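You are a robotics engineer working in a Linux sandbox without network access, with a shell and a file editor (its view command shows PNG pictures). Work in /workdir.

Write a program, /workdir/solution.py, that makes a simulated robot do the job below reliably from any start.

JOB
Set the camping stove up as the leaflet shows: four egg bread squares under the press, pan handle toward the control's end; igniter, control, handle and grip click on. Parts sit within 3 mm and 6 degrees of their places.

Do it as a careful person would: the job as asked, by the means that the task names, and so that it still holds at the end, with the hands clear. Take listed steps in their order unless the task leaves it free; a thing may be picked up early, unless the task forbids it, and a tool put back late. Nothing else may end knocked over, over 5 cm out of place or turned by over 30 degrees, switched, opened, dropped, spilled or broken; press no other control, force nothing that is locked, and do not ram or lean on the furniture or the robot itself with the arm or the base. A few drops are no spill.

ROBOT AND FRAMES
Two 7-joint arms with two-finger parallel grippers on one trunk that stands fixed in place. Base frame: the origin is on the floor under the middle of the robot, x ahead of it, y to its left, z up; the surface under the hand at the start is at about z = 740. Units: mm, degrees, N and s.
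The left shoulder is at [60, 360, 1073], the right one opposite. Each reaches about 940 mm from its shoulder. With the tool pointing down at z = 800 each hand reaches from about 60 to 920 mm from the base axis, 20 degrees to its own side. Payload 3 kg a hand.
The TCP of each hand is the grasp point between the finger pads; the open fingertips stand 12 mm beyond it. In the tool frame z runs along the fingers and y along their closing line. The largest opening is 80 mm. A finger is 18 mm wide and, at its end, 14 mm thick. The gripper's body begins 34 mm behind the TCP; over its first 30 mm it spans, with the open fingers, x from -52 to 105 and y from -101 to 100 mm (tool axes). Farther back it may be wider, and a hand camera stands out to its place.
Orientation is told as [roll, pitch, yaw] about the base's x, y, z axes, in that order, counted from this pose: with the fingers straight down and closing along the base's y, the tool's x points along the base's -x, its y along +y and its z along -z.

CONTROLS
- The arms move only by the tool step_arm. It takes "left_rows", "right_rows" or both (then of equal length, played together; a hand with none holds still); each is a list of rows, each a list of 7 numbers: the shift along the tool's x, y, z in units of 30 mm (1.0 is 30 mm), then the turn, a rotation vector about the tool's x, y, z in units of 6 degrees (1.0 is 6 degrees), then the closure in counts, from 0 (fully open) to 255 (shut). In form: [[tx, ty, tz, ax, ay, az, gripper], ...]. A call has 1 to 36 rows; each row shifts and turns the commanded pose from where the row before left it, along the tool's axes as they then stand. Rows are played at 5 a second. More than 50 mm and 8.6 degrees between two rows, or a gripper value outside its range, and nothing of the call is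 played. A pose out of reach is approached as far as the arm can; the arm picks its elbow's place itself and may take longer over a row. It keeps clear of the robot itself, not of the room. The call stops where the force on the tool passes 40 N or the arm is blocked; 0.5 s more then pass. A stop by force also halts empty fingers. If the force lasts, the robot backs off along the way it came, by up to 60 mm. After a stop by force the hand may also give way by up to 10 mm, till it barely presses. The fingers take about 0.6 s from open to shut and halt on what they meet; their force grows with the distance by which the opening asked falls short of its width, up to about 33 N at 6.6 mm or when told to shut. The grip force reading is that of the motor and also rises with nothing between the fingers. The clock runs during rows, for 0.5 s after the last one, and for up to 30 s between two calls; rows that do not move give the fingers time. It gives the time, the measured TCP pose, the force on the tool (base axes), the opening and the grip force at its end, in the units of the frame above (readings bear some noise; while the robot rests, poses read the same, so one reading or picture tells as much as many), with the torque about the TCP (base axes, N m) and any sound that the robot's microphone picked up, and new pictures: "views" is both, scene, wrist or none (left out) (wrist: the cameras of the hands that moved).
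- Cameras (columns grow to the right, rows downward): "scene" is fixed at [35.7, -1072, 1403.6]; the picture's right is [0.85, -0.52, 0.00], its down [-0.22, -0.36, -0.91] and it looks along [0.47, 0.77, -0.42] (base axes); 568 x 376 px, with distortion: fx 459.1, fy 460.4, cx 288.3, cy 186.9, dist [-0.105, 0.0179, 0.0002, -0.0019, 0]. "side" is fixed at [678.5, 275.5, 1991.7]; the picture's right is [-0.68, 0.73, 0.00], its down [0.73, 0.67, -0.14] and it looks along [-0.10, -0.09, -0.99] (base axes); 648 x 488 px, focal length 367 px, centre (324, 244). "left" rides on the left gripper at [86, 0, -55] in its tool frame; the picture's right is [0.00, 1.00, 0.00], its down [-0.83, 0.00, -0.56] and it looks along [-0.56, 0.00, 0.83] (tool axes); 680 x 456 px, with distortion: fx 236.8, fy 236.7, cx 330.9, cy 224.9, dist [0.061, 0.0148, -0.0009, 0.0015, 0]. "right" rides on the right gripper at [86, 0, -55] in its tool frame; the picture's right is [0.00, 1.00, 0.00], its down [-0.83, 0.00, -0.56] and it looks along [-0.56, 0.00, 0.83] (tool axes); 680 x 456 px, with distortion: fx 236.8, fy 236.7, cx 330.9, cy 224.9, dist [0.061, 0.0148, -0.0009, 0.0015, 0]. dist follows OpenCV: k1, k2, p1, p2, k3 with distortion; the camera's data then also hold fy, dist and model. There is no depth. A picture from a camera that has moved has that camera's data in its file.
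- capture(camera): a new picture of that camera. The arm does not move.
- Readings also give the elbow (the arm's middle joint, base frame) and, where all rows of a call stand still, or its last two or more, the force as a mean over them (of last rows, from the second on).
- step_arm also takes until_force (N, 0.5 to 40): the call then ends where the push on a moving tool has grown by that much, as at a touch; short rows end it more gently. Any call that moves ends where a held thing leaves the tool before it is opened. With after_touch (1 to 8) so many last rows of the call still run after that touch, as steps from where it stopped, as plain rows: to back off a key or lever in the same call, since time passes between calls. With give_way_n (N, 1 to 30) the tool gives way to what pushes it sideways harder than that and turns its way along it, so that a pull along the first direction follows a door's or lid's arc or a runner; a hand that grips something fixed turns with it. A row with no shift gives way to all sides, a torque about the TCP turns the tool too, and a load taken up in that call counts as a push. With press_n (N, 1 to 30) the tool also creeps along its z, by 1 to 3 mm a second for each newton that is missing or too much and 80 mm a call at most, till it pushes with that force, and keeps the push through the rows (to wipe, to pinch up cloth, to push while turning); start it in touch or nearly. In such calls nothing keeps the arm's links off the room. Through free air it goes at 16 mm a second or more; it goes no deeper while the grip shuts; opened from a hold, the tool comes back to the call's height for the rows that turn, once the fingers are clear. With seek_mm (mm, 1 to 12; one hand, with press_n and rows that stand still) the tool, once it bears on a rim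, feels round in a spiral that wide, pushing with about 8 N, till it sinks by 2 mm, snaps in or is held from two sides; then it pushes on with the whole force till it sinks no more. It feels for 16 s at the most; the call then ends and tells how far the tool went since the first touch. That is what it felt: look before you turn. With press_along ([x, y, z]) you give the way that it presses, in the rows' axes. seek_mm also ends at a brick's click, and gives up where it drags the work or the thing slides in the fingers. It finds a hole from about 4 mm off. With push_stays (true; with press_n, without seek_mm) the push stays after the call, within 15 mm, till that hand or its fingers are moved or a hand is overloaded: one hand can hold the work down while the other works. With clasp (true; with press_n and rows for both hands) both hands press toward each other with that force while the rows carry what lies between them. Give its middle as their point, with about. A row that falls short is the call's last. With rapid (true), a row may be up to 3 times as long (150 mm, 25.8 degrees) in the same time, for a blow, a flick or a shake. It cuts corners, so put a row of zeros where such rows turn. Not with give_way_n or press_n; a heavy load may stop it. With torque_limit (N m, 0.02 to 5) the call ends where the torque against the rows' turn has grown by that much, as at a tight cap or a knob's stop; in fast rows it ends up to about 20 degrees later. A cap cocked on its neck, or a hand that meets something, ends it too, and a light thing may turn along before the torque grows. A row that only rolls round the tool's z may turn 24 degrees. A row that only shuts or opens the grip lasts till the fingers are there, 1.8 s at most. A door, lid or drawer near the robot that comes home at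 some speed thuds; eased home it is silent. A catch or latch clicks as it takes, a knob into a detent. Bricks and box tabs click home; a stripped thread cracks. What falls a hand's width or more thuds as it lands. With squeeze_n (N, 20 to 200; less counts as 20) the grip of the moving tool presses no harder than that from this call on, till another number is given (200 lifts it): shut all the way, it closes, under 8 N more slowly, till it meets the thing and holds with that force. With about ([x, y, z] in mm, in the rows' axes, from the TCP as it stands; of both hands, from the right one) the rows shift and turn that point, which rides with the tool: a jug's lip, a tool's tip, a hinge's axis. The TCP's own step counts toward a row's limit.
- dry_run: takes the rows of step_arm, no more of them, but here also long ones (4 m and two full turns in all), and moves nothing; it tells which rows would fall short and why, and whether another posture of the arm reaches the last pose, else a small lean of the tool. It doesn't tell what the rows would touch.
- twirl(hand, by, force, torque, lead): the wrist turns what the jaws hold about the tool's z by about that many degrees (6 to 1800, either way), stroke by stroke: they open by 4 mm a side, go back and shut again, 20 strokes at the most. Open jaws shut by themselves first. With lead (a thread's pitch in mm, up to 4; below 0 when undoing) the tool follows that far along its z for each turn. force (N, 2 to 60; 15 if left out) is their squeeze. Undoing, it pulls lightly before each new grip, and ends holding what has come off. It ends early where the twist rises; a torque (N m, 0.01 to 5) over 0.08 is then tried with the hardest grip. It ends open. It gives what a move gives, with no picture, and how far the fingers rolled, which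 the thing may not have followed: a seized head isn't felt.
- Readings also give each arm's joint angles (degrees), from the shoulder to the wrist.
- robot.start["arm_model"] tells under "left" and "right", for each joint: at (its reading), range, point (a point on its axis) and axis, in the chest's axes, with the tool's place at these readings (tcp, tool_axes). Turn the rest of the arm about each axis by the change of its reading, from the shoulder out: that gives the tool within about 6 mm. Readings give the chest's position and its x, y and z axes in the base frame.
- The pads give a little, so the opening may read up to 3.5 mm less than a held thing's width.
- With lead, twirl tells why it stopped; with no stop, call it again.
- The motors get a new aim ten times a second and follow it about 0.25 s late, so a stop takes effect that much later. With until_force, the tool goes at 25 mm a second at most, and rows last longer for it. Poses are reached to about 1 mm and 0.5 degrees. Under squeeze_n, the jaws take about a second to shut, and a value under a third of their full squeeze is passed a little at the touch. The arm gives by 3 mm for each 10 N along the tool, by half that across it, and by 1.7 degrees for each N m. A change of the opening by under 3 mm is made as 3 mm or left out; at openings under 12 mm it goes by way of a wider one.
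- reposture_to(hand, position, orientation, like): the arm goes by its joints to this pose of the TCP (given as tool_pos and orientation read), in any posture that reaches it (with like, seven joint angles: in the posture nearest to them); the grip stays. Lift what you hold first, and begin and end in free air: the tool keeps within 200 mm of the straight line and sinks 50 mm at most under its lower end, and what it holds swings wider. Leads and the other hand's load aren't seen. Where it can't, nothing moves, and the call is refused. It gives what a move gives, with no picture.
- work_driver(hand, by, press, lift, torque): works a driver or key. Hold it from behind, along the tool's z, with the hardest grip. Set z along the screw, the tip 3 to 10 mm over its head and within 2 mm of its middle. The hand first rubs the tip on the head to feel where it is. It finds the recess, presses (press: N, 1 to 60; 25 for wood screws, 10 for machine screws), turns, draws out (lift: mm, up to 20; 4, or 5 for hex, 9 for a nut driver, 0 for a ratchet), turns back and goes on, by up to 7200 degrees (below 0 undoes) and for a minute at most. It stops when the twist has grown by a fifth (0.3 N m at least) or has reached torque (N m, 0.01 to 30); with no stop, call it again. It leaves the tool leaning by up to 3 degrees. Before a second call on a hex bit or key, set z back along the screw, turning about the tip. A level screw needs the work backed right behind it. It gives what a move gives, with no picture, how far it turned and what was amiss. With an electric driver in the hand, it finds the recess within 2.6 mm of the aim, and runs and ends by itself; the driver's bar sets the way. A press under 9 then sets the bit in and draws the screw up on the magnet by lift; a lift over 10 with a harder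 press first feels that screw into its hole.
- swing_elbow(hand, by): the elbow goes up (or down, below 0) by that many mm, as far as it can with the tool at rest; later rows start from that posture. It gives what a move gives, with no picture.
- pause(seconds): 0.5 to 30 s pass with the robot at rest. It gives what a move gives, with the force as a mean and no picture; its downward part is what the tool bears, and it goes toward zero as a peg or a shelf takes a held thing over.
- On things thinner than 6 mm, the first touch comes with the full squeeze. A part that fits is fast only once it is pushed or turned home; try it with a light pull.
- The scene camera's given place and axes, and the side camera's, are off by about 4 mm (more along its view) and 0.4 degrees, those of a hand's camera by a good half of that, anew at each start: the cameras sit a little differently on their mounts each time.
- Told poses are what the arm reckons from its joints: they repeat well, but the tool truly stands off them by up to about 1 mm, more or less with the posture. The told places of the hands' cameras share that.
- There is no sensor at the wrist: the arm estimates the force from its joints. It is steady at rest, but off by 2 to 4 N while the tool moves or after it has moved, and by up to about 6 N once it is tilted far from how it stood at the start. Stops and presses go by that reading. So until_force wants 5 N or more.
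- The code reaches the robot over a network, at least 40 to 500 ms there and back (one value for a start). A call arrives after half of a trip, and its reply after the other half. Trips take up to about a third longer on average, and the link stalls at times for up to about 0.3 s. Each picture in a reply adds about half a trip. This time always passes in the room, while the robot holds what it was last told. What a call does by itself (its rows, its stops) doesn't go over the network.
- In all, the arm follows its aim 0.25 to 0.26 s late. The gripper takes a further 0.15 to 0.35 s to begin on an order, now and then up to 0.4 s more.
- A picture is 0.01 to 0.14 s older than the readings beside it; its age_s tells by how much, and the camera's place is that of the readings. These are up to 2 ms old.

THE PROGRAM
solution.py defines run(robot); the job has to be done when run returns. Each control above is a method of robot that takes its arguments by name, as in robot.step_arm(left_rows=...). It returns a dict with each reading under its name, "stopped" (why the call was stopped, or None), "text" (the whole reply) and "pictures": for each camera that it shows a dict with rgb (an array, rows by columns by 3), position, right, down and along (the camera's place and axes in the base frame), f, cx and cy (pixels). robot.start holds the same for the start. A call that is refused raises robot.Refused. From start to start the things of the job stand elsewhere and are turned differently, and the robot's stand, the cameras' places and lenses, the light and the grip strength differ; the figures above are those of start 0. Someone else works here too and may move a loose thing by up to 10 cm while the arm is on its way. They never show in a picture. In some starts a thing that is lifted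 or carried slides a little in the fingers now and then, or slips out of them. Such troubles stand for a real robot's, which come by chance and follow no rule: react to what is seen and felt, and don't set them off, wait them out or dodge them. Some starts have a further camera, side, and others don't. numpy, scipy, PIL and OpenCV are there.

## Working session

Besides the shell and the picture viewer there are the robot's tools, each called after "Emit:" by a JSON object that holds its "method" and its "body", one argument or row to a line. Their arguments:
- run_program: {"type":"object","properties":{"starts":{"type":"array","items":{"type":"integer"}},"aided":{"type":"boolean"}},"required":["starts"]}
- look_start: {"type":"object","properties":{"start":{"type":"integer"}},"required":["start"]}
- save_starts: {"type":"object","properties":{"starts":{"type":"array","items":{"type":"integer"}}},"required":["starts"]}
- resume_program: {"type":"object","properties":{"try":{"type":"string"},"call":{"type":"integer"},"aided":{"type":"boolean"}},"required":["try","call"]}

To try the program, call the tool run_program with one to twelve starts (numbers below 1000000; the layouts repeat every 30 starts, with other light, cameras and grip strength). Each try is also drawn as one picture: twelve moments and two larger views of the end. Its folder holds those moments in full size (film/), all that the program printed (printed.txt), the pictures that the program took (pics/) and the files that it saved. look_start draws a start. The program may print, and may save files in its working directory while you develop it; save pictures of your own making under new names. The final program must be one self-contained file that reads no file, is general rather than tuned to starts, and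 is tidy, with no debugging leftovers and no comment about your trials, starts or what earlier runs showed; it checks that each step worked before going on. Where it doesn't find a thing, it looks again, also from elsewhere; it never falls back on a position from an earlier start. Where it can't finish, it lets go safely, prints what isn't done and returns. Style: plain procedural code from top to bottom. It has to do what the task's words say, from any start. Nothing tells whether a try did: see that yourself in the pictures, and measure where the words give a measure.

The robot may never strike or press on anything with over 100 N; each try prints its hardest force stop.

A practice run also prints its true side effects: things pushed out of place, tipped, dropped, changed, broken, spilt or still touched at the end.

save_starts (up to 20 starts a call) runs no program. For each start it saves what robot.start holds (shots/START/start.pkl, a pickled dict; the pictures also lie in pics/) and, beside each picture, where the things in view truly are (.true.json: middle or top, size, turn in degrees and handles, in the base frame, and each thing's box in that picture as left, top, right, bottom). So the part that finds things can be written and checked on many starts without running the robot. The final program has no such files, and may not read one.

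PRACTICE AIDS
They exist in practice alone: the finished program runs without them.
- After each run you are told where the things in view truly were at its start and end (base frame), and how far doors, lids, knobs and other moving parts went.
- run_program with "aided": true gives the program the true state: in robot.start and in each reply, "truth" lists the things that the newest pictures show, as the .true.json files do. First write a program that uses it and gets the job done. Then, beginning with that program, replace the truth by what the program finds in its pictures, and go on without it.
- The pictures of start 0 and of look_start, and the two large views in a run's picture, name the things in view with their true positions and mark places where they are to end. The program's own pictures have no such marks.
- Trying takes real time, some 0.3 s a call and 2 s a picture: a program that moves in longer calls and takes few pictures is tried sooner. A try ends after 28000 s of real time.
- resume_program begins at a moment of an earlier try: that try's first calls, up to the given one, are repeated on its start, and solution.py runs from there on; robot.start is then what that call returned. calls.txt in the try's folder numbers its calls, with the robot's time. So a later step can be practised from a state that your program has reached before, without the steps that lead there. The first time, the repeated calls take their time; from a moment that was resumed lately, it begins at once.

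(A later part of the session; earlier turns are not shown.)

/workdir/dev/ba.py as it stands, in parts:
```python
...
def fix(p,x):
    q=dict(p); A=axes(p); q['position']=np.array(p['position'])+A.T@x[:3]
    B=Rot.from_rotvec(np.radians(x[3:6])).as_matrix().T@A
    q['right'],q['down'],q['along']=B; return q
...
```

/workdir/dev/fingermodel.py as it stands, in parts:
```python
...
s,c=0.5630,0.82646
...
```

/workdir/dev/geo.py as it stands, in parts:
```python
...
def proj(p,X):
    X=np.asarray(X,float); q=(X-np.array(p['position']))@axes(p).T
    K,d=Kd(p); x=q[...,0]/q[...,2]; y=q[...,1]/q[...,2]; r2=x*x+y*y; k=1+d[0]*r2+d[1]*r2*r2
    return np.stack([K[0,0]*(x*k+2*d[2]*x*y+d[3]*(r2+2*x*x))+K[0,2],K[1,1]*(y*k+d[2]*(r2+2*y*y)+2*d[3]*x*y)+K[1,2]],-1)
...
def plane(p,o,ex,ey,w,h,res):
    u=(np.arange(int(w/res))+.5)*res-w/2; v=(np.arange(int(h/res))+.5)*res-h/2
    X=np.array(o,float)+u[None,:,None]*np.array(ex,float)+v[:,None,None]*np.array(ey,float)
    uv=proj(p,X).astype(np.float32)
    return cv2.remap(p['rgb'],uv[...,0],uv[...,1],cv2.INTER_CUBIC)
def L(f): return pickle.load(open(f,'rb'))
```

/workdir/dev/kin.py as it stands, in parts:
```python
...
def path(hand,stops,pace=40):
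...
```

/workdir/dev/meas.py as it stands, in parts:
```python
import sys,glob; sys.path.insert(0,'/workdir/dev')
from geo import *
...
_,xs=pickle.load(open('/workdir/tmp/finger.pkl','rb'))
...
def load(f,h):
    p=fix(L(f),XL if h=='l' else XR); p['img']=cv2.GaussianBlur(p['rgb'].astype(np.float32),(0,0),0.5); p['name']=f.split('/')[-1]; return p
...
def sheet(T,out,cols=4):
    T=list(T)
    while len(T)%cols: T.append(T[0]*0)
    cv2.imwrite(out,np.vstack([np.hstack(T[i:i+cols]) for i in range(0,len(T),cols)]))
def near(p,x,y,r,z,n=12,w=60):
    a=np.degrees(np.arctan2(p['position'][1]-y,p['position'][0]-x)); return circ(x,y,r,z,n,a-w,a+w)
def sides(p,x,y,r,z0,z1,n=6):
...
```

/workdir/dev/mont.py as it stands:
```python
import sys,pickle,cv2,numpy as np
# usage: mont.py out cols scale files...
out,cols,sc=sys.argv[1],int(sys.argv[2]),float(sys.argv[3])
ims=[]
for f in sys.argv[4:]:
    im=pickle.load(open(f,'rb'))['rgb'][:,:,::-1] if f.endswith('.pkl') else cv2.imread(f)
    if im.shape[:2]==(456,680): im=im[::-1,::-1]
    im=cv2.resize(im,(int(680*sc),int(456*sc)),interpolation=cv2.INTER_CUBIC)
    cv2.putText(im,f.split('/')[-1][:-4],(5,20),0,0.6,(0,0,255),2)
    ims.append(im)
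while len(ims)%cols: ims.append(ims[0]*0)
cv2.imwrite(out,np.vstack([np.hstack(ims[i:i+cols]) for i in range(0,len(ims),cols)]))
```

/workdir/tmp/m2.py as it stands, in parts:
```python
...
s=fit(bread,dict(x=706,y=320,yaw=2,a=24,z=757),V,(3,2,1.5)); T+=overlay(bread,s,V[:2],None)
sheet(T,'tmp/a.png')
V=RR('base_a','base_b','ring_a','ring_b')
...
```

Emit:
{"method": "run_program", "body": {
  "starts": [1,2,3,4,5,6,7,8,9,10],
  "aided": true
}}

```text
start 1: the program ran to its end; ended at 12 s after 11 calls; force stops 0; side effects: none; picture: runs/006_start1/film.png
truly, at the start (base frame, mm): camping stove middle [641.0, -40.0, 778.0], turned -90.0 degrees; drip bowl middle [463.0, 401.0, 747.0], turned 14.0 degrees; burner base middle [546.0, -285.0, 751.0], turned -77.0 degrees; flame ring middle [390.0, -220.0, 745.0], turned -130.0 degrees; flame cover middle [786.0, -394.0, 747.0], turned 81.0 degrees; pot stand middle [894.0, 412.0, 763.0], turned -130.0 degrees; griddle pan middle [618.0, 193.0, 756.0], turned 4.0 degrees; egg bread square middle [787.0, 62.0, 749.0], turned -87.0 degrees; egg bread square middle [790.0, -33.0, 749.0], turned 45.0 degrees; egg bread square middle [632.0, -304.0, 749.0], turned -89.0 degrees; egg bread square middle [713.0, -289.0, 749.0], turned -84.0 degrees; bread press middle [823.0, 204.0, 757.0], turned -91.0 degrees; igniter middle [450.0, -25.0, 747.0], turned -151.0 degrees; gas control middle [407.0, -119.0, 750.0], turned 45.0 degrees; griddle handle middle [666.0, -201.0, 748.0], turned 7.0 degrees; press grip middle [712.0, -387.0, 753.0], turned 111.0 degrees
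truly, at the end (base frame, mm): camping stove middle [641.0, -40.0, 778.0], turned -90.0 degrees; drip bowl middle [463.0, 401.0, 747.0], turned 14.0 degrees; burner base middle [546.0, -285.0, 751.0], turned -77.0 degrees; flame ring middle [390.0, -220.0, 745.0], turned -130.0 degrees; flame cover middle [786.0, -394.0, 747.0], turned 81.0 degrees; pot stand middle [894.0, 412.0, 763.0], turned -130.0 degrees; griddle pan middle [618.0, 193.0, 756.0], turned 4.0 degrees; egg bread square middle [787.0, 62.0, 749.0], turned -87.0 degrees; egg bread square middle [790.0, -33.0, 749.0], turned 45.0 degrees; egg bread square middle [632.0, -304.0, 749.0], turned -89.0 degrees; egg bread square middle [713.0, -289.0, 749.0], turned -84.0 degrees; bread press middle [823.0, 204.0, 757.0], turned -91.0 degrees; igniter middle [450.0, -25.0, 747.0], turned -151.0 degrees; gas control middle [407.0, -119.0, 750.0], turned 45.0 degrees; griddle handle middle [666.0, -201.0, 748.0], turned 7.0 degrees; press grip middle [712.0, -387.0, 753.0], turned 111.0 degrees

start 2: the program ran to its end; ended at 8 s after 11 calls; force stops 0; side effects: none; picture: runs/006_start2/film.png
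truly, at the start (base frame, mm): camping stove middle [628.0, 64.0, 778.0], turned -97.0 degrees; drip bowl middle [497.0, 525.0, 747.0], turned 179.0 degrees; burner base middle [472.0, -188.0, 751.0], turned -107.0 degrees; flame ring middle [711.0, -296.0, 745.0], turned -79.0 degrees; flame cover middle [722.0, -201.0, 747.0], turned -95.0 degrees; pot stand middle [858.0, 495.0, 763.0], turned -99.0 degrees; griddle pan middle [577.0, 318.0, 756.0], turned -177.0 degrees; egg bread square middle [806.0, 148.0, 749.0], turned -83.0 degrees; egg bread square middle [805.0, -67.0, 749.0], turned 74.0 degrees; egg bread square middle [794.0, 55.0, 749.0], turned -88.0 degrees; egg bread square middle [606.0, -179.0, 749.0], turned 13.0 degrees; bread press middle [817.0, 313.0, 757.0], turned -85.0 degrees; igniter middle [741.0, -114.0, 747.0], turned 61.0 degrees; gas control middle [933.0, -282.0, 750.0], turned -36.0 degrees; griddle handle middle [438.0, 117.0, 748.0], turned 89.0 degrees; press grip middle [791.0, -233.0, 753.0], turned 93.0 degrees
truly, at the end (base frame, mm): camping stove middle [628.0, 64.0, 778.0], turned -97.0 degrees; drip bowl middle [497.0, 525.0, 747.0], turned 179.0 degrees; burner base middle [472.0, -188.0, 751.0], turned -107.0 degrees; flame ring middle [711.0, -296.0, 745.0], turned -79.0 degrees; flame cover middle [722.0, -201.0, 747.0], turned -95.0 degrees; pot stand middle [858.0, 495.0, 763.0], turned -99.0 degrees; griddle pan middle [577.0, 318.0, 756.0], turned -177.0 degrees; egg bread square middle [806.0, 148.0, 749.0], turned -83.0 degrees; egg bread square middle [805.0, -67.0, 749.0], turned 74.0 degrees; egg bread square middle [794.0, 55.0, 749.0], turned -88.0 degrees; egg bread square middle [606.0, -179.0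, 749.0], turned 13.0 degrees; bread press middle [817.0, 313.0, 757.0], turned -85.0 degrees; igniter middle [741.0, -114.0, 747.0], turned 61.0 degrees; gas control middle [933.0, -282.0, 750.0], turned -36.0 degrees; griddle handle middle [438.0, 117.0, 748.0], turned 89.0 degrees; press grip middle [791.0, -233.0, 753.0], turned 93.0 degrees

start 3: the program ran to its end; ended at 11 s after 11 calls; force stops 0; side effects: none; picture: runs/006_start3/film.png
truly, at the start (base frame, mm): camping stove middle [652.0, 58.0, 778.0], turned -90.0 degrees; drip bowl middle [635.0, 526.0, 747.0], turned -99.0 degrees; burner base middle [552.0, -148.0, 751.0], turned -51.0 degrees; flame ring middle [451.0, -23.0, 745.0], turned -36.0 degrees; flame cover middle [761.0, -190.0, 747.0], turned -98.0 degrees; pot stand middle [839.0, 508.0, 763.0], turned -90.0 degrees; griddle pan middle [565.0, 311.0, 756.0], turned 168.0 degrees; egg bread square middle [802.0, 175.0, 749.0], turned -84.0 degrees; egg bread square middle [795.0, 94.0, 749.0], turned -83.0 degrees; egg bread square middle [802.0, 19.0, 749.0], turned -87.0 degrees; egg bread square middle [800.0, -113.0, 749.0], turned -99.0 degrees; bread press middle [792.0, 320.0, 757.0], turned 75.0 degrees; igniter middle [450.0, -232.0, 747.0], turned 119.0 degrees; gas control middle [786.0, -309.0, 750.0], turned 123.0 degrees; griddle handle middle [696.0, -241.0, 748.0], turned 93.0 degrees; press grip middle [892.0, -299.0, 753.0], turned -9.0 degrees
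truly, at the end (base frame, mm): camping stove middle [652.0, 58.0, 778.0], turned -90.0 degrees; drip bowl middle [635.0, 526.0, 747.0], turned -99.0 degrees; burner base middle [552.0, -148.0, 751.0], turned -51.0 degrees; flame ring middle [451.0, -23.0, 745.0], turned -36.0 degrees; flame cover middle [761.0, -190.0, 747.0], turned -98.0 degrees; pot stand middle [839.0, 508.0, 763.0], turned -90.0 degrees; griddle pan middle [565.0, 311.0, 756.0], turned 168.0 degrees; egg bread square middle [802.0, 175.0, 749.0], turned -84.0 degrees; egg bread square middle [795.0, 94.0, 749.0], turned -83.0 degrees; egg bread square middle [802.0, 19.0, 749.0], turned -87.0 degrees; egg bread square middle [800.0, -113.0, 749.0], turned -99.0 degrees; bread press middle [792.0, 320.0, 757.0], turned 75.0 degrees; igniter middle [450.0, -232.0, 747.0], turned 119.0 degrees; gas control middle [786.0, -309.0, 750.0], turned 123.0 degrees; griddle handle middle [696.0, -241.0, 748.0], turned 93.0 degrees; press grip middle [892.0, -299.0, 753.0], turned -9.0 degrees

start 4: the program ran to its end; ended at 8 s after 11 calls; force stops 0; side effects: none; picture: runs/006_start4/film.png
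truly, at the start (base frame, mm): camping stove middle [606.0, 56.0, 778.0], turned -97.0 degrees; drip bowl middle [615.0, 510.0, 747.0], turned 74.0 degrees; burner base middle [707.0, -199.0, 751.0], turned 67.0 degrees; flame ring middle [538.0, -198.0, 745.0], turned -11.0 degrees; flame cover middle [935.0, -267.0, 747.0], turned 68.0 degrees; pot stand middle [910.0, 535.0, 763.0], turned 29.0 degrees; griddle pan middle [636.0, 295.0, 756.0], turned 0.0 degrees; egg bread square middle [789.0, 182.0, 749.0], turned 25.0 degrees; egg bread square middle [785.0, 103.0, 749.0], turned -88.0 degrees; egg bread square middle [803.0, 17.0, 749.0], turned -79.0 degrees; egg bread square middle [773.0, -55.0, 749.0], turned -79.0 degrees; bread press middle [847.0, 332.0, 757.0], turned 74.0 degrees; igniter middle [801.0, -240.0, 747.0], turned 137.0 degrees; gas control middle [696.0, -296.0, 750.0], turned -117.0 degrees; griddle handle middle [547.0, -121.0, 748.0], turned -12.0 degrees; press grip middle [804.0, -165.0, 753.0], turned -126.0 degrees
truly, at the end (base frame, mm): camping stove middle [606.0, 56.0, 778.0], turned -97.0 degrees; drip bowl middle [615.0, 510.0, 747.0], turned 74.0 degrees; burner base middle [707.0, -199.0, 751.0], turned 67.0 degrees; flame ring middle [538.0, -198.0, 745.0], turned -11.0 degrees; flame cover middle [935.0, -267.0, 747.0], turned 68.0 degrees; pot stand middle [910.0, 535.0, 763.0], turned 29.0 degrees; griddle pan middle [636.0, 295.0, 756.0], turned 0.0 degrees; egg bread square middle [789.0, 182.0, 749.0], turned 25.0 degrees; egg bread square middle [785.0, 103.0, 749.0], turned -88.0 degrees; egg bread square middle [803.0, 17.0, 749.0], turned -79.0 degrees; egg bread square middle [773.0, -55.0, 749.0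], turned -79.0 degrees; bread press middle [847.0, 332.0, 757.0], turned 74.0 degrees; igniter middle [801.0, -240.0, 747.0], turned 137.0 degrees; gas control middle [696.0, -296.0, 750.0], turned -117.0 degrees; griddle handle middle [547.0, -121.0, 748.0], turned -12.0 degrees; press grip middle [804.0, -165.0, 753.0], turned -126.0 degrees

start 5: the program ran to its end; ended at 9 s after 11 calls; force stops 0; side effects: none; picture: runs/006_start5/film.png
truly, at the start (base frame, mm): camping stove middle [525.0, 59.0, 778.0], turned 166.0 degrees; drip bowl middle [639.0, 565.0, 747.0], turned -160.0 degrees; burner base middle [498.0, -122.0, 751.0], turned -162.0 degrees; flame ring middle [690.0, -232.0, 745.0], turned 76.0 degrees; flame cover middle [861.0, -281.0, 747.0], turned 91.0 degrees; pot stand middle [906.0, 537.0, 763.0], turned -5.0 degrees; griddle pan middle [645.0, 323.0, 756.0], turned -15.0 degrees; egg bread square middle [725.0, 137.0, 749.0], turned 13.0 degrees; egg bread square middle [802.0, 136.0, 749.0], turned -89.0 degrees; egg bread square middle [810.0, 11.0, 749.0], turned -83.0 degrees; egg bread square middle [729.0, 37.0, 749.0], turned -76.0 degrees; bread press middle [858.0, 356.0, 757.0], turned -100.0 degrees; igniter middle [756.0, -49.0, 747.0], turned 13.0 degrees; gas control middle [865.0, -199.0, 750.0], turned 8.0 degrees; griddle handle middle [738.0, -123.0, 748.0], turned 162.0 degrees; press grip middle [518.0, -203.0, 753.0], turned -106.0 degrees
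truly, at the end (base frame, mm): camping stove middle [525.0, 59.0, 778.0], turned 166.0 degrees; drip bowl middle [639.0, 565.0, 747.0], turned -160.0 degrees; burner base middle [498.0, -122.0, 751.0], turned -162.0 degrees; flame ring middle [690.0, -232.0, 745.0], turned 76.0 degrees; flame cover middle [861.0, -281.0, 747.0], turned 91.0 degrees; pot stand middle [906.0, 537.0, 763.0], turned -5.0 degrees; griddle pan middle [645.0, 323.0, 756.0], turned -15.0 degrees; egg bread square middle [725.0, 137.0, 749.0], turned 13.0 degrees; egg bread square middle [802.0, 136.0, 749.0], turned -89.0 degrees; egg bread square middle [810.0, 11.0, 749.0], turned -83.0 degrees; egg bread square middle [729.0, 37.0, 749.0], turned -76.0 degrees; bread press middle [858.0, 356.0, 757.0], turned -100.0 degrees; igniter middle [756.0, -49.0, 747.0], turned 13.0 degrees; gas control middle [865.0, -199.0, 750.0], turned 8.0 degrees; griddle handle middle [738.0, -123.0, 748.0], turned 162.0 degrees; press grip middle [518.0, -203.0, 753.0], turned -106.0 degrees

start 6: the program ran to its end; ended at 9 s after 11 calls; force stops 0; side effects: none; picture: runs/006_start6/film.png
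truly, at the start (base frame, mm): camping stove middle [637.0, 117.0, 778.0], turned -88.0 degrees; drip bowl middle [590.0, 592.0, 747.0], turned 42.0 degrees; burner base middle [461.0, 94.0, 751.0], turned 50.0 degrees; flame ring middle [611.0, -63.0, 745.0], turned 151.0 degrees; flame cover middle [729.0, -209.0, 747.0], turned 178.0 degrees; pot stand middle [809.0, 572.0, 763.0], turned 5.0 degrees; griddle pan middle [592.0, 362.0, 756.0], turned -4.0 degrees; egg bread square middle [735.0, 292.0, 749.0], turned -87.0 degrees; egg bread square middle [802.0, 173.0, 749.0], turned 153.0 degrees; egg bread square middle [803.0, 95.0, 749.0], turned -79.0 degrees; egg bread square middle [795.0, -23.0, 749.0], turned -102.0 degrees; bread press middle [789.0, 406.0, 757.0], turned -94.0 degrees; igniter middle [817.0, -220.0, 747.0], turned 65.0 degrees; gas control middle [544.0, -141.0, 750.0], turned -59.0 degrees; griddle handle middle [754.0, -96.0, 748.0], turned -6.0 degrees; press grip middle [392.0, -113.0, 753.0], turned 59.0 degrees
truly, at the end (base frame, mm): camping stove middle [637.0, 117.0, 778.0], turned -88.0 degrees; drip bowl middle [590.0, 592.0, 747.0], turned 42.0 degrees; burner base middle [461.0, 94.0, 751.0], turned 50.0 degrees; flame ring middle [611.0, -63.0, 745.0], turned 151.0 degrees; flame cover middle [729.0, -209.0, 747.0], turned 178.0 degrees; pot stand middle [809.0, 572.0, 763.0], turned 5.0 degrees; griddle pan middle [592.0, 362.0, 756.0], turned -4.0 degrees; egg bread square middle [735.0, 292.0, 749.0], turned -87.0 degrees; egg bread square middle [802.0, 173.0, 749.0], turned 153.0 degrees; egg bread square middle [803.0, 95.0, 749.0], turned -79.0 degrees; egg bread square middle [795.0, -23.0, 749.0], turned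 -102.0 degrees; bread press middle [789.0, 406.0, 757.0], turned -94.0 degrees; igniter middle [817.0, -220.0, 747.0], turned 65.0 degrees; gas control middle [544.0, -141.0, 750.0], turned -59.0 degrees; griddle handle middle [754.0, -96.0, 748.0], turned -6.0 degrees; press grip middle [392.0, -113.0, 753.0], turned 59.0 degrees

start 7: the program ran to its end; ended at 12 s after 11 calls; force stops 0; side effects: none; picture: runs/006_start7/film.png
truly, at the start (base frame, mm): camping stove middle [634.0, -27.0, 778.0], turned -94.0 degrees; drip bowl middle [559.0, 433.0, 747.0], turned -54.0 degrees; burner base middle [400.0, -212.0, 751.0], turned -26.0 degrees; flame ring middle [633.0, -224.0, 745.0], turned 20.0 degrees; flame cover middle [737.0, -276.0, 747.0], turned 66.0 degrees; pot stand middle [891.0, 420.0, 763.0], turned 37.0 degrees; griddle pan middle [637.0, 207.0, 756.0], turned -3.0 degrees; egg bread square middle [801.0, 69.0, 749.0], turned -83.0 degrees; egg bread square middle [804.0, -1.0, 749.0], turned -91.0 degrees; egg bread square middle [429.0, -89.0, 749.0], turned 43.0 degrees; egg bread square middle [791.0, -75.0, 749.0], turned 110.0 degrees; bread press middle [867.0, 215.0, 757.0], turned -97.0 degrees; igniter middle [436.0, 33.0, 747.0], turned -5.0 degrees; gas control middle [795.0, -162.0, 750.0], turned 121.0 degrees; griddle handle middle [499.0, -212.0, 748.0], turned -89.0 degrees; press grip middle [866.0, -406.0, 753.0], turned -143.0 degrees
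truly, at the end (base frame, mm): camping stove middle [634.0, -27.0, 778.0], turned -94.0 degrees; drip bowl middle [559.0, 433.0, 747.0], turned -54.0 degrees; burner base middle [400.0, -212.0, 751.0], turned -26.0 degrees; flame ring middle [633.0, -224.0, 745.0], turned 20.0 degrees; flame cover middle [737.0, -276.0, 747.0], turned 66.0 degrees; pot stand middle [891.0, 420.0, 763.0], turned 37.0 degrees; griddle pan middle [637.0, 207.0, 756.0], turned -3.0 degrees; egg bread square middle [801.0, 69.0, 749.0], turned -83.0 degrees; egg bread square middle [804.0, -1.0, 749.0], turned -91.0 degrees; egg bread square middle [429.0, -89.0, 749.0], turned 43.0 degrees; egg bread square middle [791.0, -75.0, 749.0], turned 110.0 degrees; bread press middle [867.0, 215.0, 757.0], turned -97.0 degrees; igniter middle [436.0, 33.0, 747.0], turned -5.0 degrees; gas control middle [795.0, -162.0, 750.0], turned 121.0 degrees; griddle handle middle [499.0, -212.0, 748.0], turned -89.0 degrees; press grip middle [866.0, -406.0, 753.0], turned -143.0 degrees

start 8: the program ran to its end; ended at 10 s after 11 calls; force stops 0; side effects: none; picture: runs/006_start8/film.png
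truly, at the start (base frame, mm): camping stove middle [649.0, 73.0, 778.0], turned -87.0 degrees; drip bowl middle [566.0, 535.0, 747.0], turned -7.0 degrees; burner base middle [459.0, -1.0, 751.0], turned -93.0 degrees; flame ring middle [660.0, -237.0, 745.0], turned 0.0 degrees; flame cover middle [562.0, -195.0, 747.0], turned -60.0 degrees; pot stand middle [857.0, 526.0, 763.0], turned -82.0 degrees; griddle pan middle [642.0, 312.0, 756.0], turned -6.0 degrees; egg bread square middle [803.0, 186.0, 749.0], turned -79.0 degrees; egg bread square middle [809.0, 105.0, 749.0], turned -90.0 degrees; egg bread square middle [804.0, -26.0, 749.0], turned -100.0 degrees; egg bread square middle [844.0, -294.0, 749.0], turned 23.0 degrees; bread press middle [848.0, 325.0, 757.0], turned -72.0 degrees; igniter middle [646.0, -176.0, 747.0], turned 159.0 degrees; gas control middle [773.0, -176.0, 750.0], turned -105.0 degrees; griddle handle middle [357.0, -43.0, 748.0], turned 117.0 degrees; press grip middle [699.0, -308.0, 753.0], turned -149.0 degrees
truly, at the end (base frame, mm): camping stove middle [649.0, 73.0, 778.0], turned -87.0 degrees; drip bowl middle [566.0, 535.0, 747.0], turned -7.0 degrees; burner base middle [459.0, -1.0, 751.0], turned -93.0 degrees; flame ring middle [660.0, -237.0, 745.0], turned 0.0 degrees; flame cover middle [562.0, -195.0, 747.0], turned -60.0 degrees; pot stand middle [857.0, 526.0, 763.0], turned -82.0 degrees; griddle pan middle [642.0, 312.0, 756.0], turned -6.0 degrees; egg bread square middle [803.0, 186.0, 749.0], turned -79.0 degrees; egg bread square middle [809.0, 105.0, 749.0], turned -90.0 degrees; egg bread square middle [804.0, -26.0, 749.0], turned -100.0 degrees; egg bread square middle [844.0, -294.0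, 749.0], turned 23.0 degrees; bread press middle [848.0, 325.0, 757.0], turned -72.0 degrees; igniter middle [646.0, -176.0, 747.0], turned 159.0 degrees; gas control middle [773.0, -176.0, 750.0], turned -105.0 degrees; griddle handle middle [357.0, -43.0, 748.0], turned 117.0 degrees; press grip middle [699.0, -308.0, 753.0], turned -149.0 degrees

start 9: the program ran to its end; ended at 9 s after 11 calls; force stops 0; side effects: none; picture: runs/006_start9/film.png
truly, at the start (base frame, mm): camping stove middle [644.0, 17.0, 778.0], turned -90.0 degrees; drip bowl middle [481.0, 470.0, 747.0], turned 80.0 degrees; burner base middle [386.0, -199.0, 751.0], turned 102.0 degrees; flame ring middle [661.0, -253.0, 745.0], turned -94.0 degrees; flame cover middle [789.0, -262.0, 747.0], turned -125.0 degrees; pot stand middle [780.0, 460.0, 763.0], turned -20.0 degrees; griddle pan middle [581.0, 261.0, 756.0], turned 92.0 degrees; egg bread square middle [780.0, 213.0, 749.0], turned -36.0 degrees; egg bread square middle [441.0, -43.0, 749.0], turned -1.0 degrees; egg bread square middle [788.0, -116.0, 749.0], turned 84.0 degrees; egg bread square middle [798.0, 96.0, 749.0], turned -14.0 degrees; bread press middle [917.0, 258.0, 757.0], turned -103.0 degrees; igniter middle [515.0, 68.0, 747.0], turned -128.0 degrees; gas control middle [401.0, -108.0, 750.0], turned 0.0 degrees; griddle handle middle [536.0, -253.0, 748.0], turned -125.0 degrees; press grip middle [650.0, -169.0, 753.0], turned -47.0 degrees
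truly, at the end (base frame, mm): camping stove middle [644.0, 17.0, 778.0], turned -90.0 degrees; drip bowl middle [481.0, 470.0, 747.0], turned 80.0 degrees; burner base middle [386.0, -199.0, 751.0], turned 102.0 degrees; flame ring middle [661.0, -253.0, 745.0], turned -94.0 degrees; flame cover middle [789.0, -262.0, 747.0], turned -125.0 degrees; pot stand middle [780.0, 460.0, 763.0], turned -20.0 degrees; griddle pan middle [581.0, 261.0, 756.0], turned 92.0 degrees; egg bread square middle [780.0, 213.0, 749.0], turned -36.0 degrees; egg bread square middle [441.0, -43.0, 749.0], turned -1.0 degrees; egg bread square middle [788.0, -116.0, 749.0], turned 84.0 degrees; egg bread square middle [798.0, 96.0, 749.0], turned -14.0 degrees; bread press middle [917.0, 258.0, 757.0], turned -103.0 degrees; igniter middle [515.0, 68.0, 747.0], turned -128.0 degrees; gas control middle [401.0, -108.0, 750.0], turned 0.0 degrees; griddle handle middle [536.0, -253.0, 748.0], turned -125.0 degrees; press grip middle [650.0, -169.0, 753.0], turned -47.0 degrees

start 10: the program ran to its end; ended at 9 s after 11 calls; force stops 0; side effects: none; picture: runs/006_start10/film.png
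truly, at the start (base frame, mm): camping stove middle [632.0, 78.0, 778.0], turned -89.0 degrees; drip bowl middle [547.0, 510.0, 747.0], turned -90.0 degrees; burner base middle [558.0, -218.0, 751.0], turned -58.0 degrees; flame ring middle [392.0, -53.0, 745.0], turned -48.0 degrees; flame cover middle [700.0, -285.0, 747.0], turned -84.0 degrees; pot stand middle [854.0, 511.0, 763.0], turned -88.0 degrees; griddle pan middle [637.0, 295.0, 756.0], turned 0.0 degrees; egg bread square middle [779.0, 135.0, 749.0], turned -99.0 degrees; egg bread square middle [582.0, -126.0, 749.0], turned -93.0 degrees; egg bread square middle [701.0, -201.0, 749.0], turned 157.0 degrees; egg bread square middle [794.0, -19.0, 749.0], turned -172.0 degrees; bread press middle [823.0, 329.0, 757.0], turned -86.0 degrees; igniter middle [493.0, 51.0, 747.0], turned 29.0 degrees; gas control middle [776.0, -85.0, 750.0], turned -89.0 degrees; griddle handle middle [881.0, -284.0, 748.0], turned -142.0 degrees; press grip middle [772.0, -193.0, 753.0], turned 164.0 degrees
truly, at the end (base frame, mm): camping stove middle [632.0, 78.0, 778.0], turned -89.0 degrees; drip bowl middle [547.0, 510.0, 747.0], turned -90.0 degrees; burner base middle [558.0, -218.0, 751.0], turned -58.0 degrees; flame ring middle [392.0, -53.0, 745.0], turned -48.0 degrees; flame cover middle [700.0, -285.0, 747.0], turned -84.0 degrees; pot stand middle [854.0, 511.0, 763.0], turned -88.0 degrees; griddle pan middle [637.0, 295.0, 756.0], turned 0.0 degrees; egg bread square middle [779.0, 135.0, 749.0], turned -99.0 degrees; egg bread square middle [582.0, -126.0, 749.0], turned -93.0 degrees; egg bread square middle [701.0, -201.0, 749.0], turned 157.0 degrees; egg bread square middle [794.0, -19.0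, 749.0], turned -172.0 degrees; bread press middle [823.0, 329.0, 757.0], turned -86.0 degrees; igniter middle [493.0, 51.0, 747.0], turned 29.0 degrees; gas control middle [776.0, -85.0, 750.0], turned -89.0 degrees; griddle handle middle [881.0, -284.0, 748.0], turned -142.0 degrees; press grip middle [772.0, -193.0, 753.0], turned 164.0 degrees
```

```bash
cd /workdir; cat runs/*_start1/log.txt; python3 dev/mont.py tmp/b.png 3 0.93 runs/*_start1/s{l0,l1,l2,l3,r0,r1}.pkl runs/*_start4/s{l1,l2,r1}.pkl
```

```text
[14.7, 6.3, -11.9, 117.6, 2.0, 74.3, 1.7] [1.4, 6.9, 6.9, 116.7, 1.8, 74.2, 7.7] ([-0.4, 0.1, -0.8], [0.1, 0.1, -0.1])
[10.4, 34.0, -10.7, 79.2, 6.3, 77.3, -1.1] [2.3, 34.6, 5.5, 77.7, -1.9, 77.9, 7.7] ([-0.1, 0.0, -1.3], [-0.0, -0.1, -0.2])
[23.8, 42.6, -4.3, 64.1, 7.0, 84.5, 19.1] [-5.8, 12.5, 2.1, 109.5, -1.2, 70.0, -3.4] ([-0.1, -0.2, -0.2], [0.1, -0.2, 0.1])
[31.2, 12.0, -4.3, 110.0, 8.2, 72.5, 23.3] [-5.0, -8.3, 2.6, 135.2, -0.4, 69.1, -2.5] ([-0.4, -0.3, 0.0], [0.2, -0.1, -0.2])
```

View /workdir/tmp/b.png

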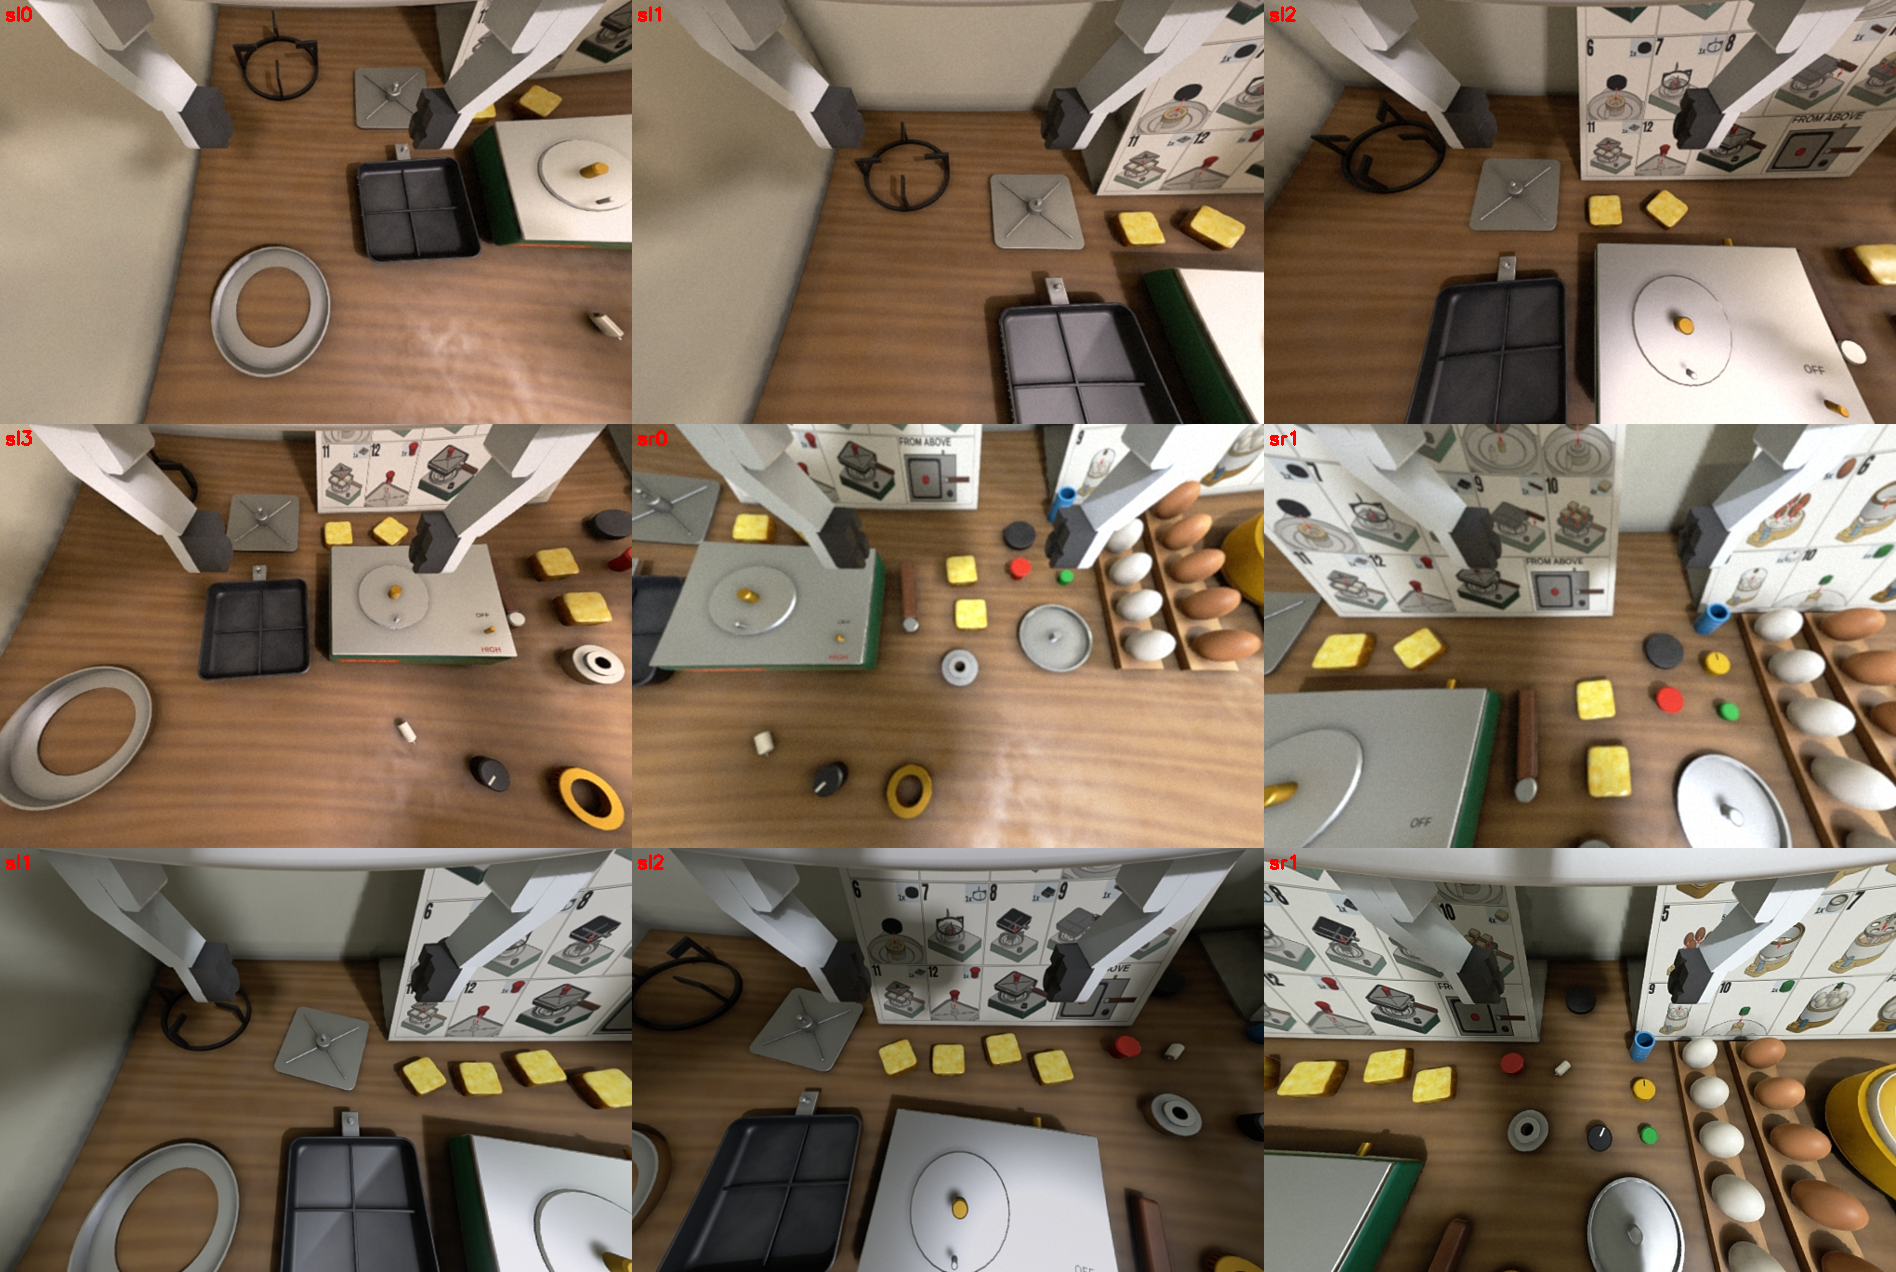

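```bash
cd /workdir
cat > tmp/o1.py <<'E'
import sys; sys.path.insert(0,'/workdir/dev')
from meas import *
def mosaic(s,z=740,res=1.25):
    X,Y=np.meshgrid(np.arange(1130,280,-res),np.arange(720,-620,-res),indexing='ij'); P=np.stack([X,Y,X*0+z],-1)
    best=np.full(X.shape,-9.); out=np.zeros(X.shape+(3,),np.uint8)
    for f in glob.glob(f'runs/006_start{s}/s*.pkl'):
        p=L(f); p=fix(p,xs[2*s+(p['hand']=='right')]); uv=proj(p,P).astype(np.float32); u,v=uv[...,0],uv[...,1]
        d=P-p['position']; c=-d[...,2]/np.linalg.norm(d,axis=-1)
        ok=(u>0)&(u<679)&(v>0)&((v<280)|((abs(u-331)<75)&(v<410)))&(d@p['along']>0.55*np.linalg.norm(d,axis=-1))
        m=ok&(c>best); out[m]=cv2.remap(p['rgb'],u,v,1)[m]; best[m]=c[m]
    out=out[:,:,::-1].copy()
    for x in range(300,1101,100): cv2.line(out,(0,int((1130-x)/res)),(12,int((1130-x)/res)),(0,0,255)); cv2.putText(out,str(x),(14,int((1130-x)/res)+4),0,.4,(0,0,255))
    for y in range(-600,701,100): cv2.line(out,(int((720-y)/res),0),(int((720-y)/res),12),(0,0,255)); cv2.putText(out,str(y),(int((720-y)/res)-12,24),0,.4,(0,0,255))
    return out
sheet([cv2.resize(mosaic(s),None,fx=.9,fy=.9,interpolation=cv2.INTER_AREA) for s in(1,2,4,6)],'tmp/a.png',2)
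E
python3 tmp/o1.py
```

```text
(no output)
```

View /workdir/tmp/a.png

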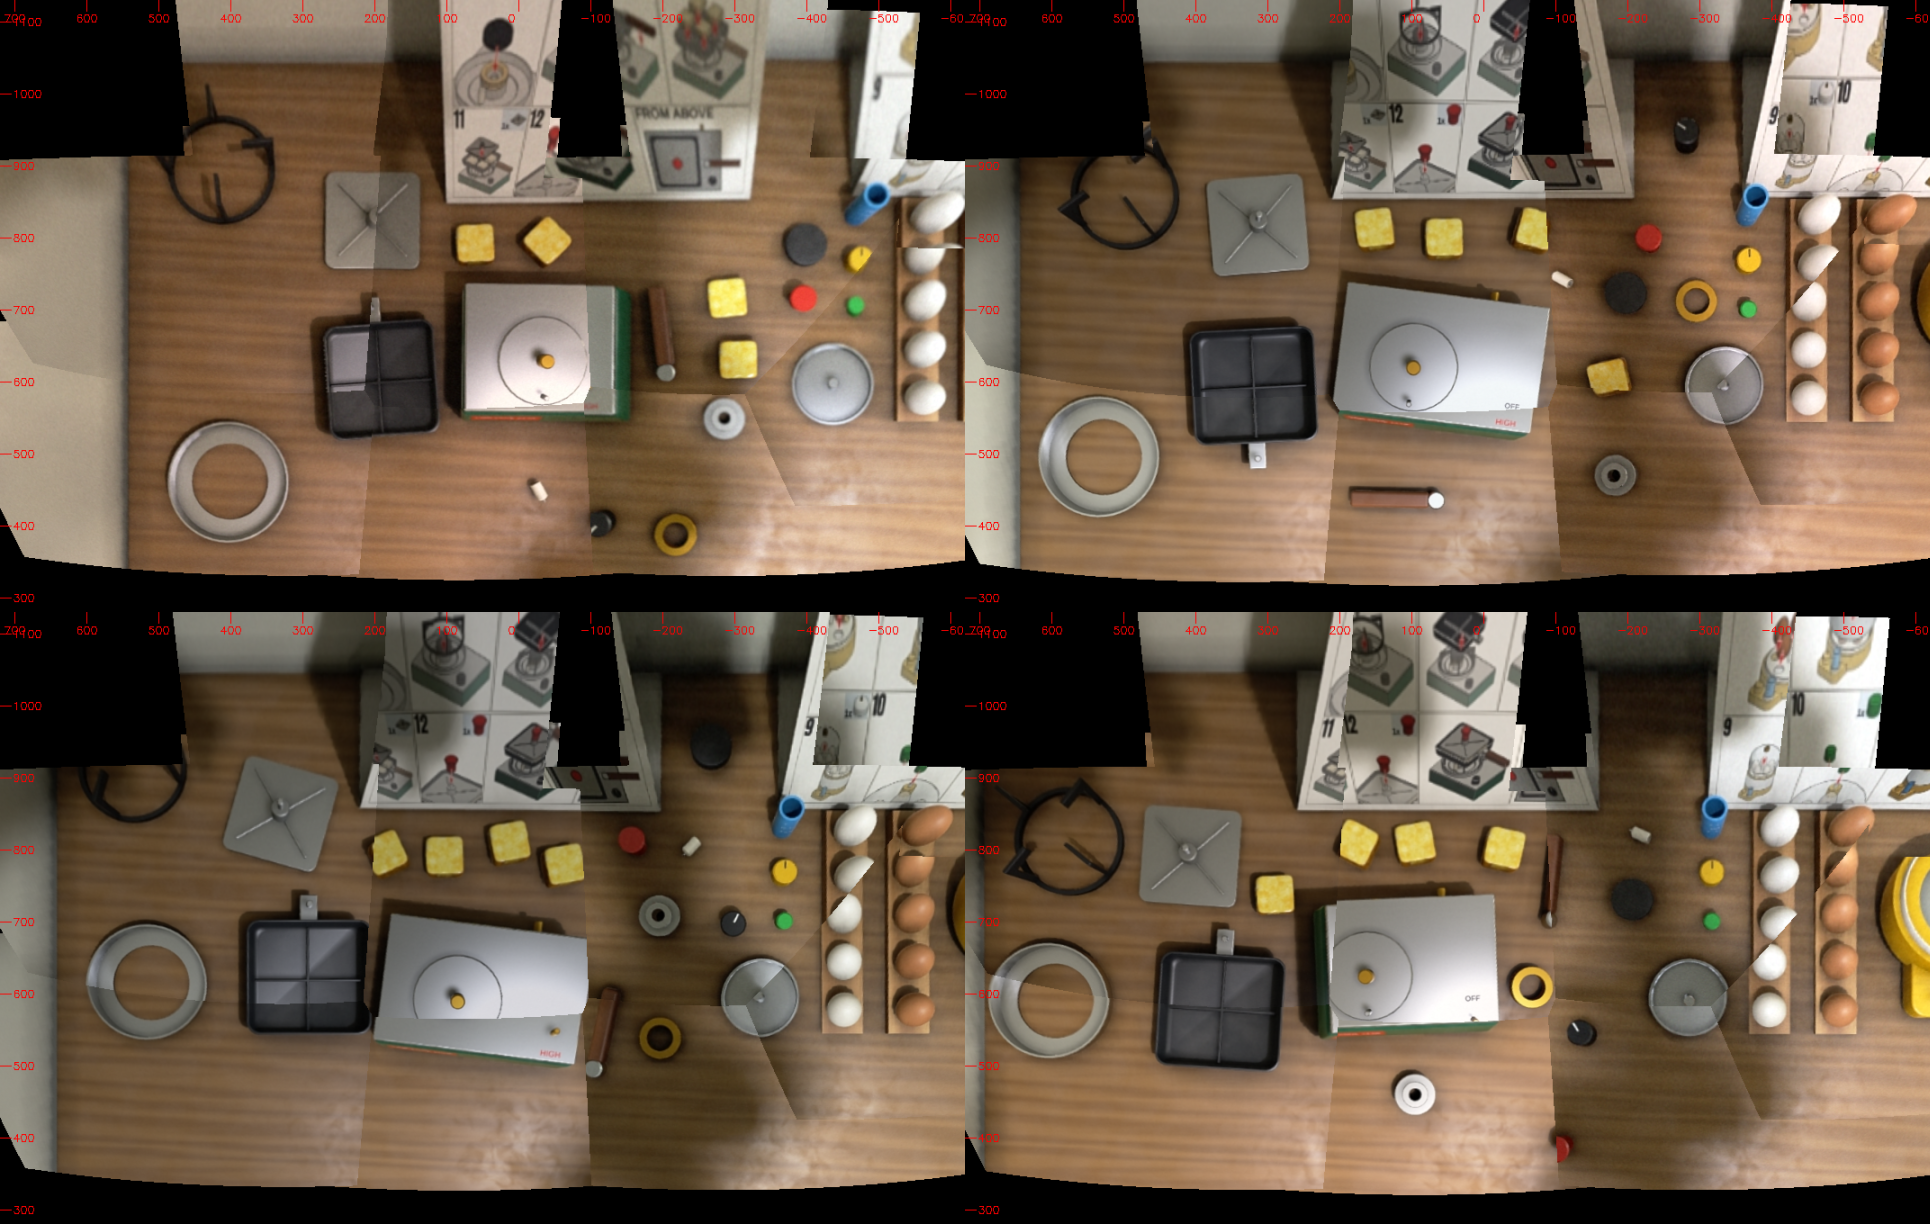

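```bash
cd /workdir
cat > tmp/h1.py <<'E'
import sys; sys.path.insert(0,'/workdir/dev')
from meas import *
T=[]
for f in ['runs/004_start0/hand0.pkl','runs/004_start0/hand1.pkl','runs/005_start0/show_ring.pkl','runs/005_start0/under_ring.pkl']:
    p=load(f,'l'); t,R=p['other']['right']; v=R.T@(p['position']-t); print(v)
    if abs(v[1])>abs(v[0]): ex=R[:,0]; o=t-60*R[:,2]
    else: ex=R[:,1]; o=t-60*R[:,2]
    im=plane(p,o,ex,R[:,2],260,200,0.28)[:,:,::-1].copy()
    for a in range(-120,121,20): cv2.line(im,(int((a+130)/.28),0),(int((a+130)/.28),999),(0,0,255) if a==0 else (255,200,0),1); cv2.putText(im,str(a),(int((a+130)/.28),14),0,.45,(0,0,255))
    for z in range(-140,40,20): cv2.line(im,(0,int((z+160)/.28)),(999,int((z+160)/.28)),(255,200,0),1); cv2.putText(im,str(z),(0,int((z+160)/.28)),0,.45,(0,0,255))
    T.append(im)
sheet(T[:2],'tmp/a.png',2)
E
python3 tmp/h1.py
```

```text
[  3.96 224.17  -9.41]
[175.79  -3.26 -10.36]
[-256.12   27.37    6.58]
[-86.98   3.51 116.22]
```

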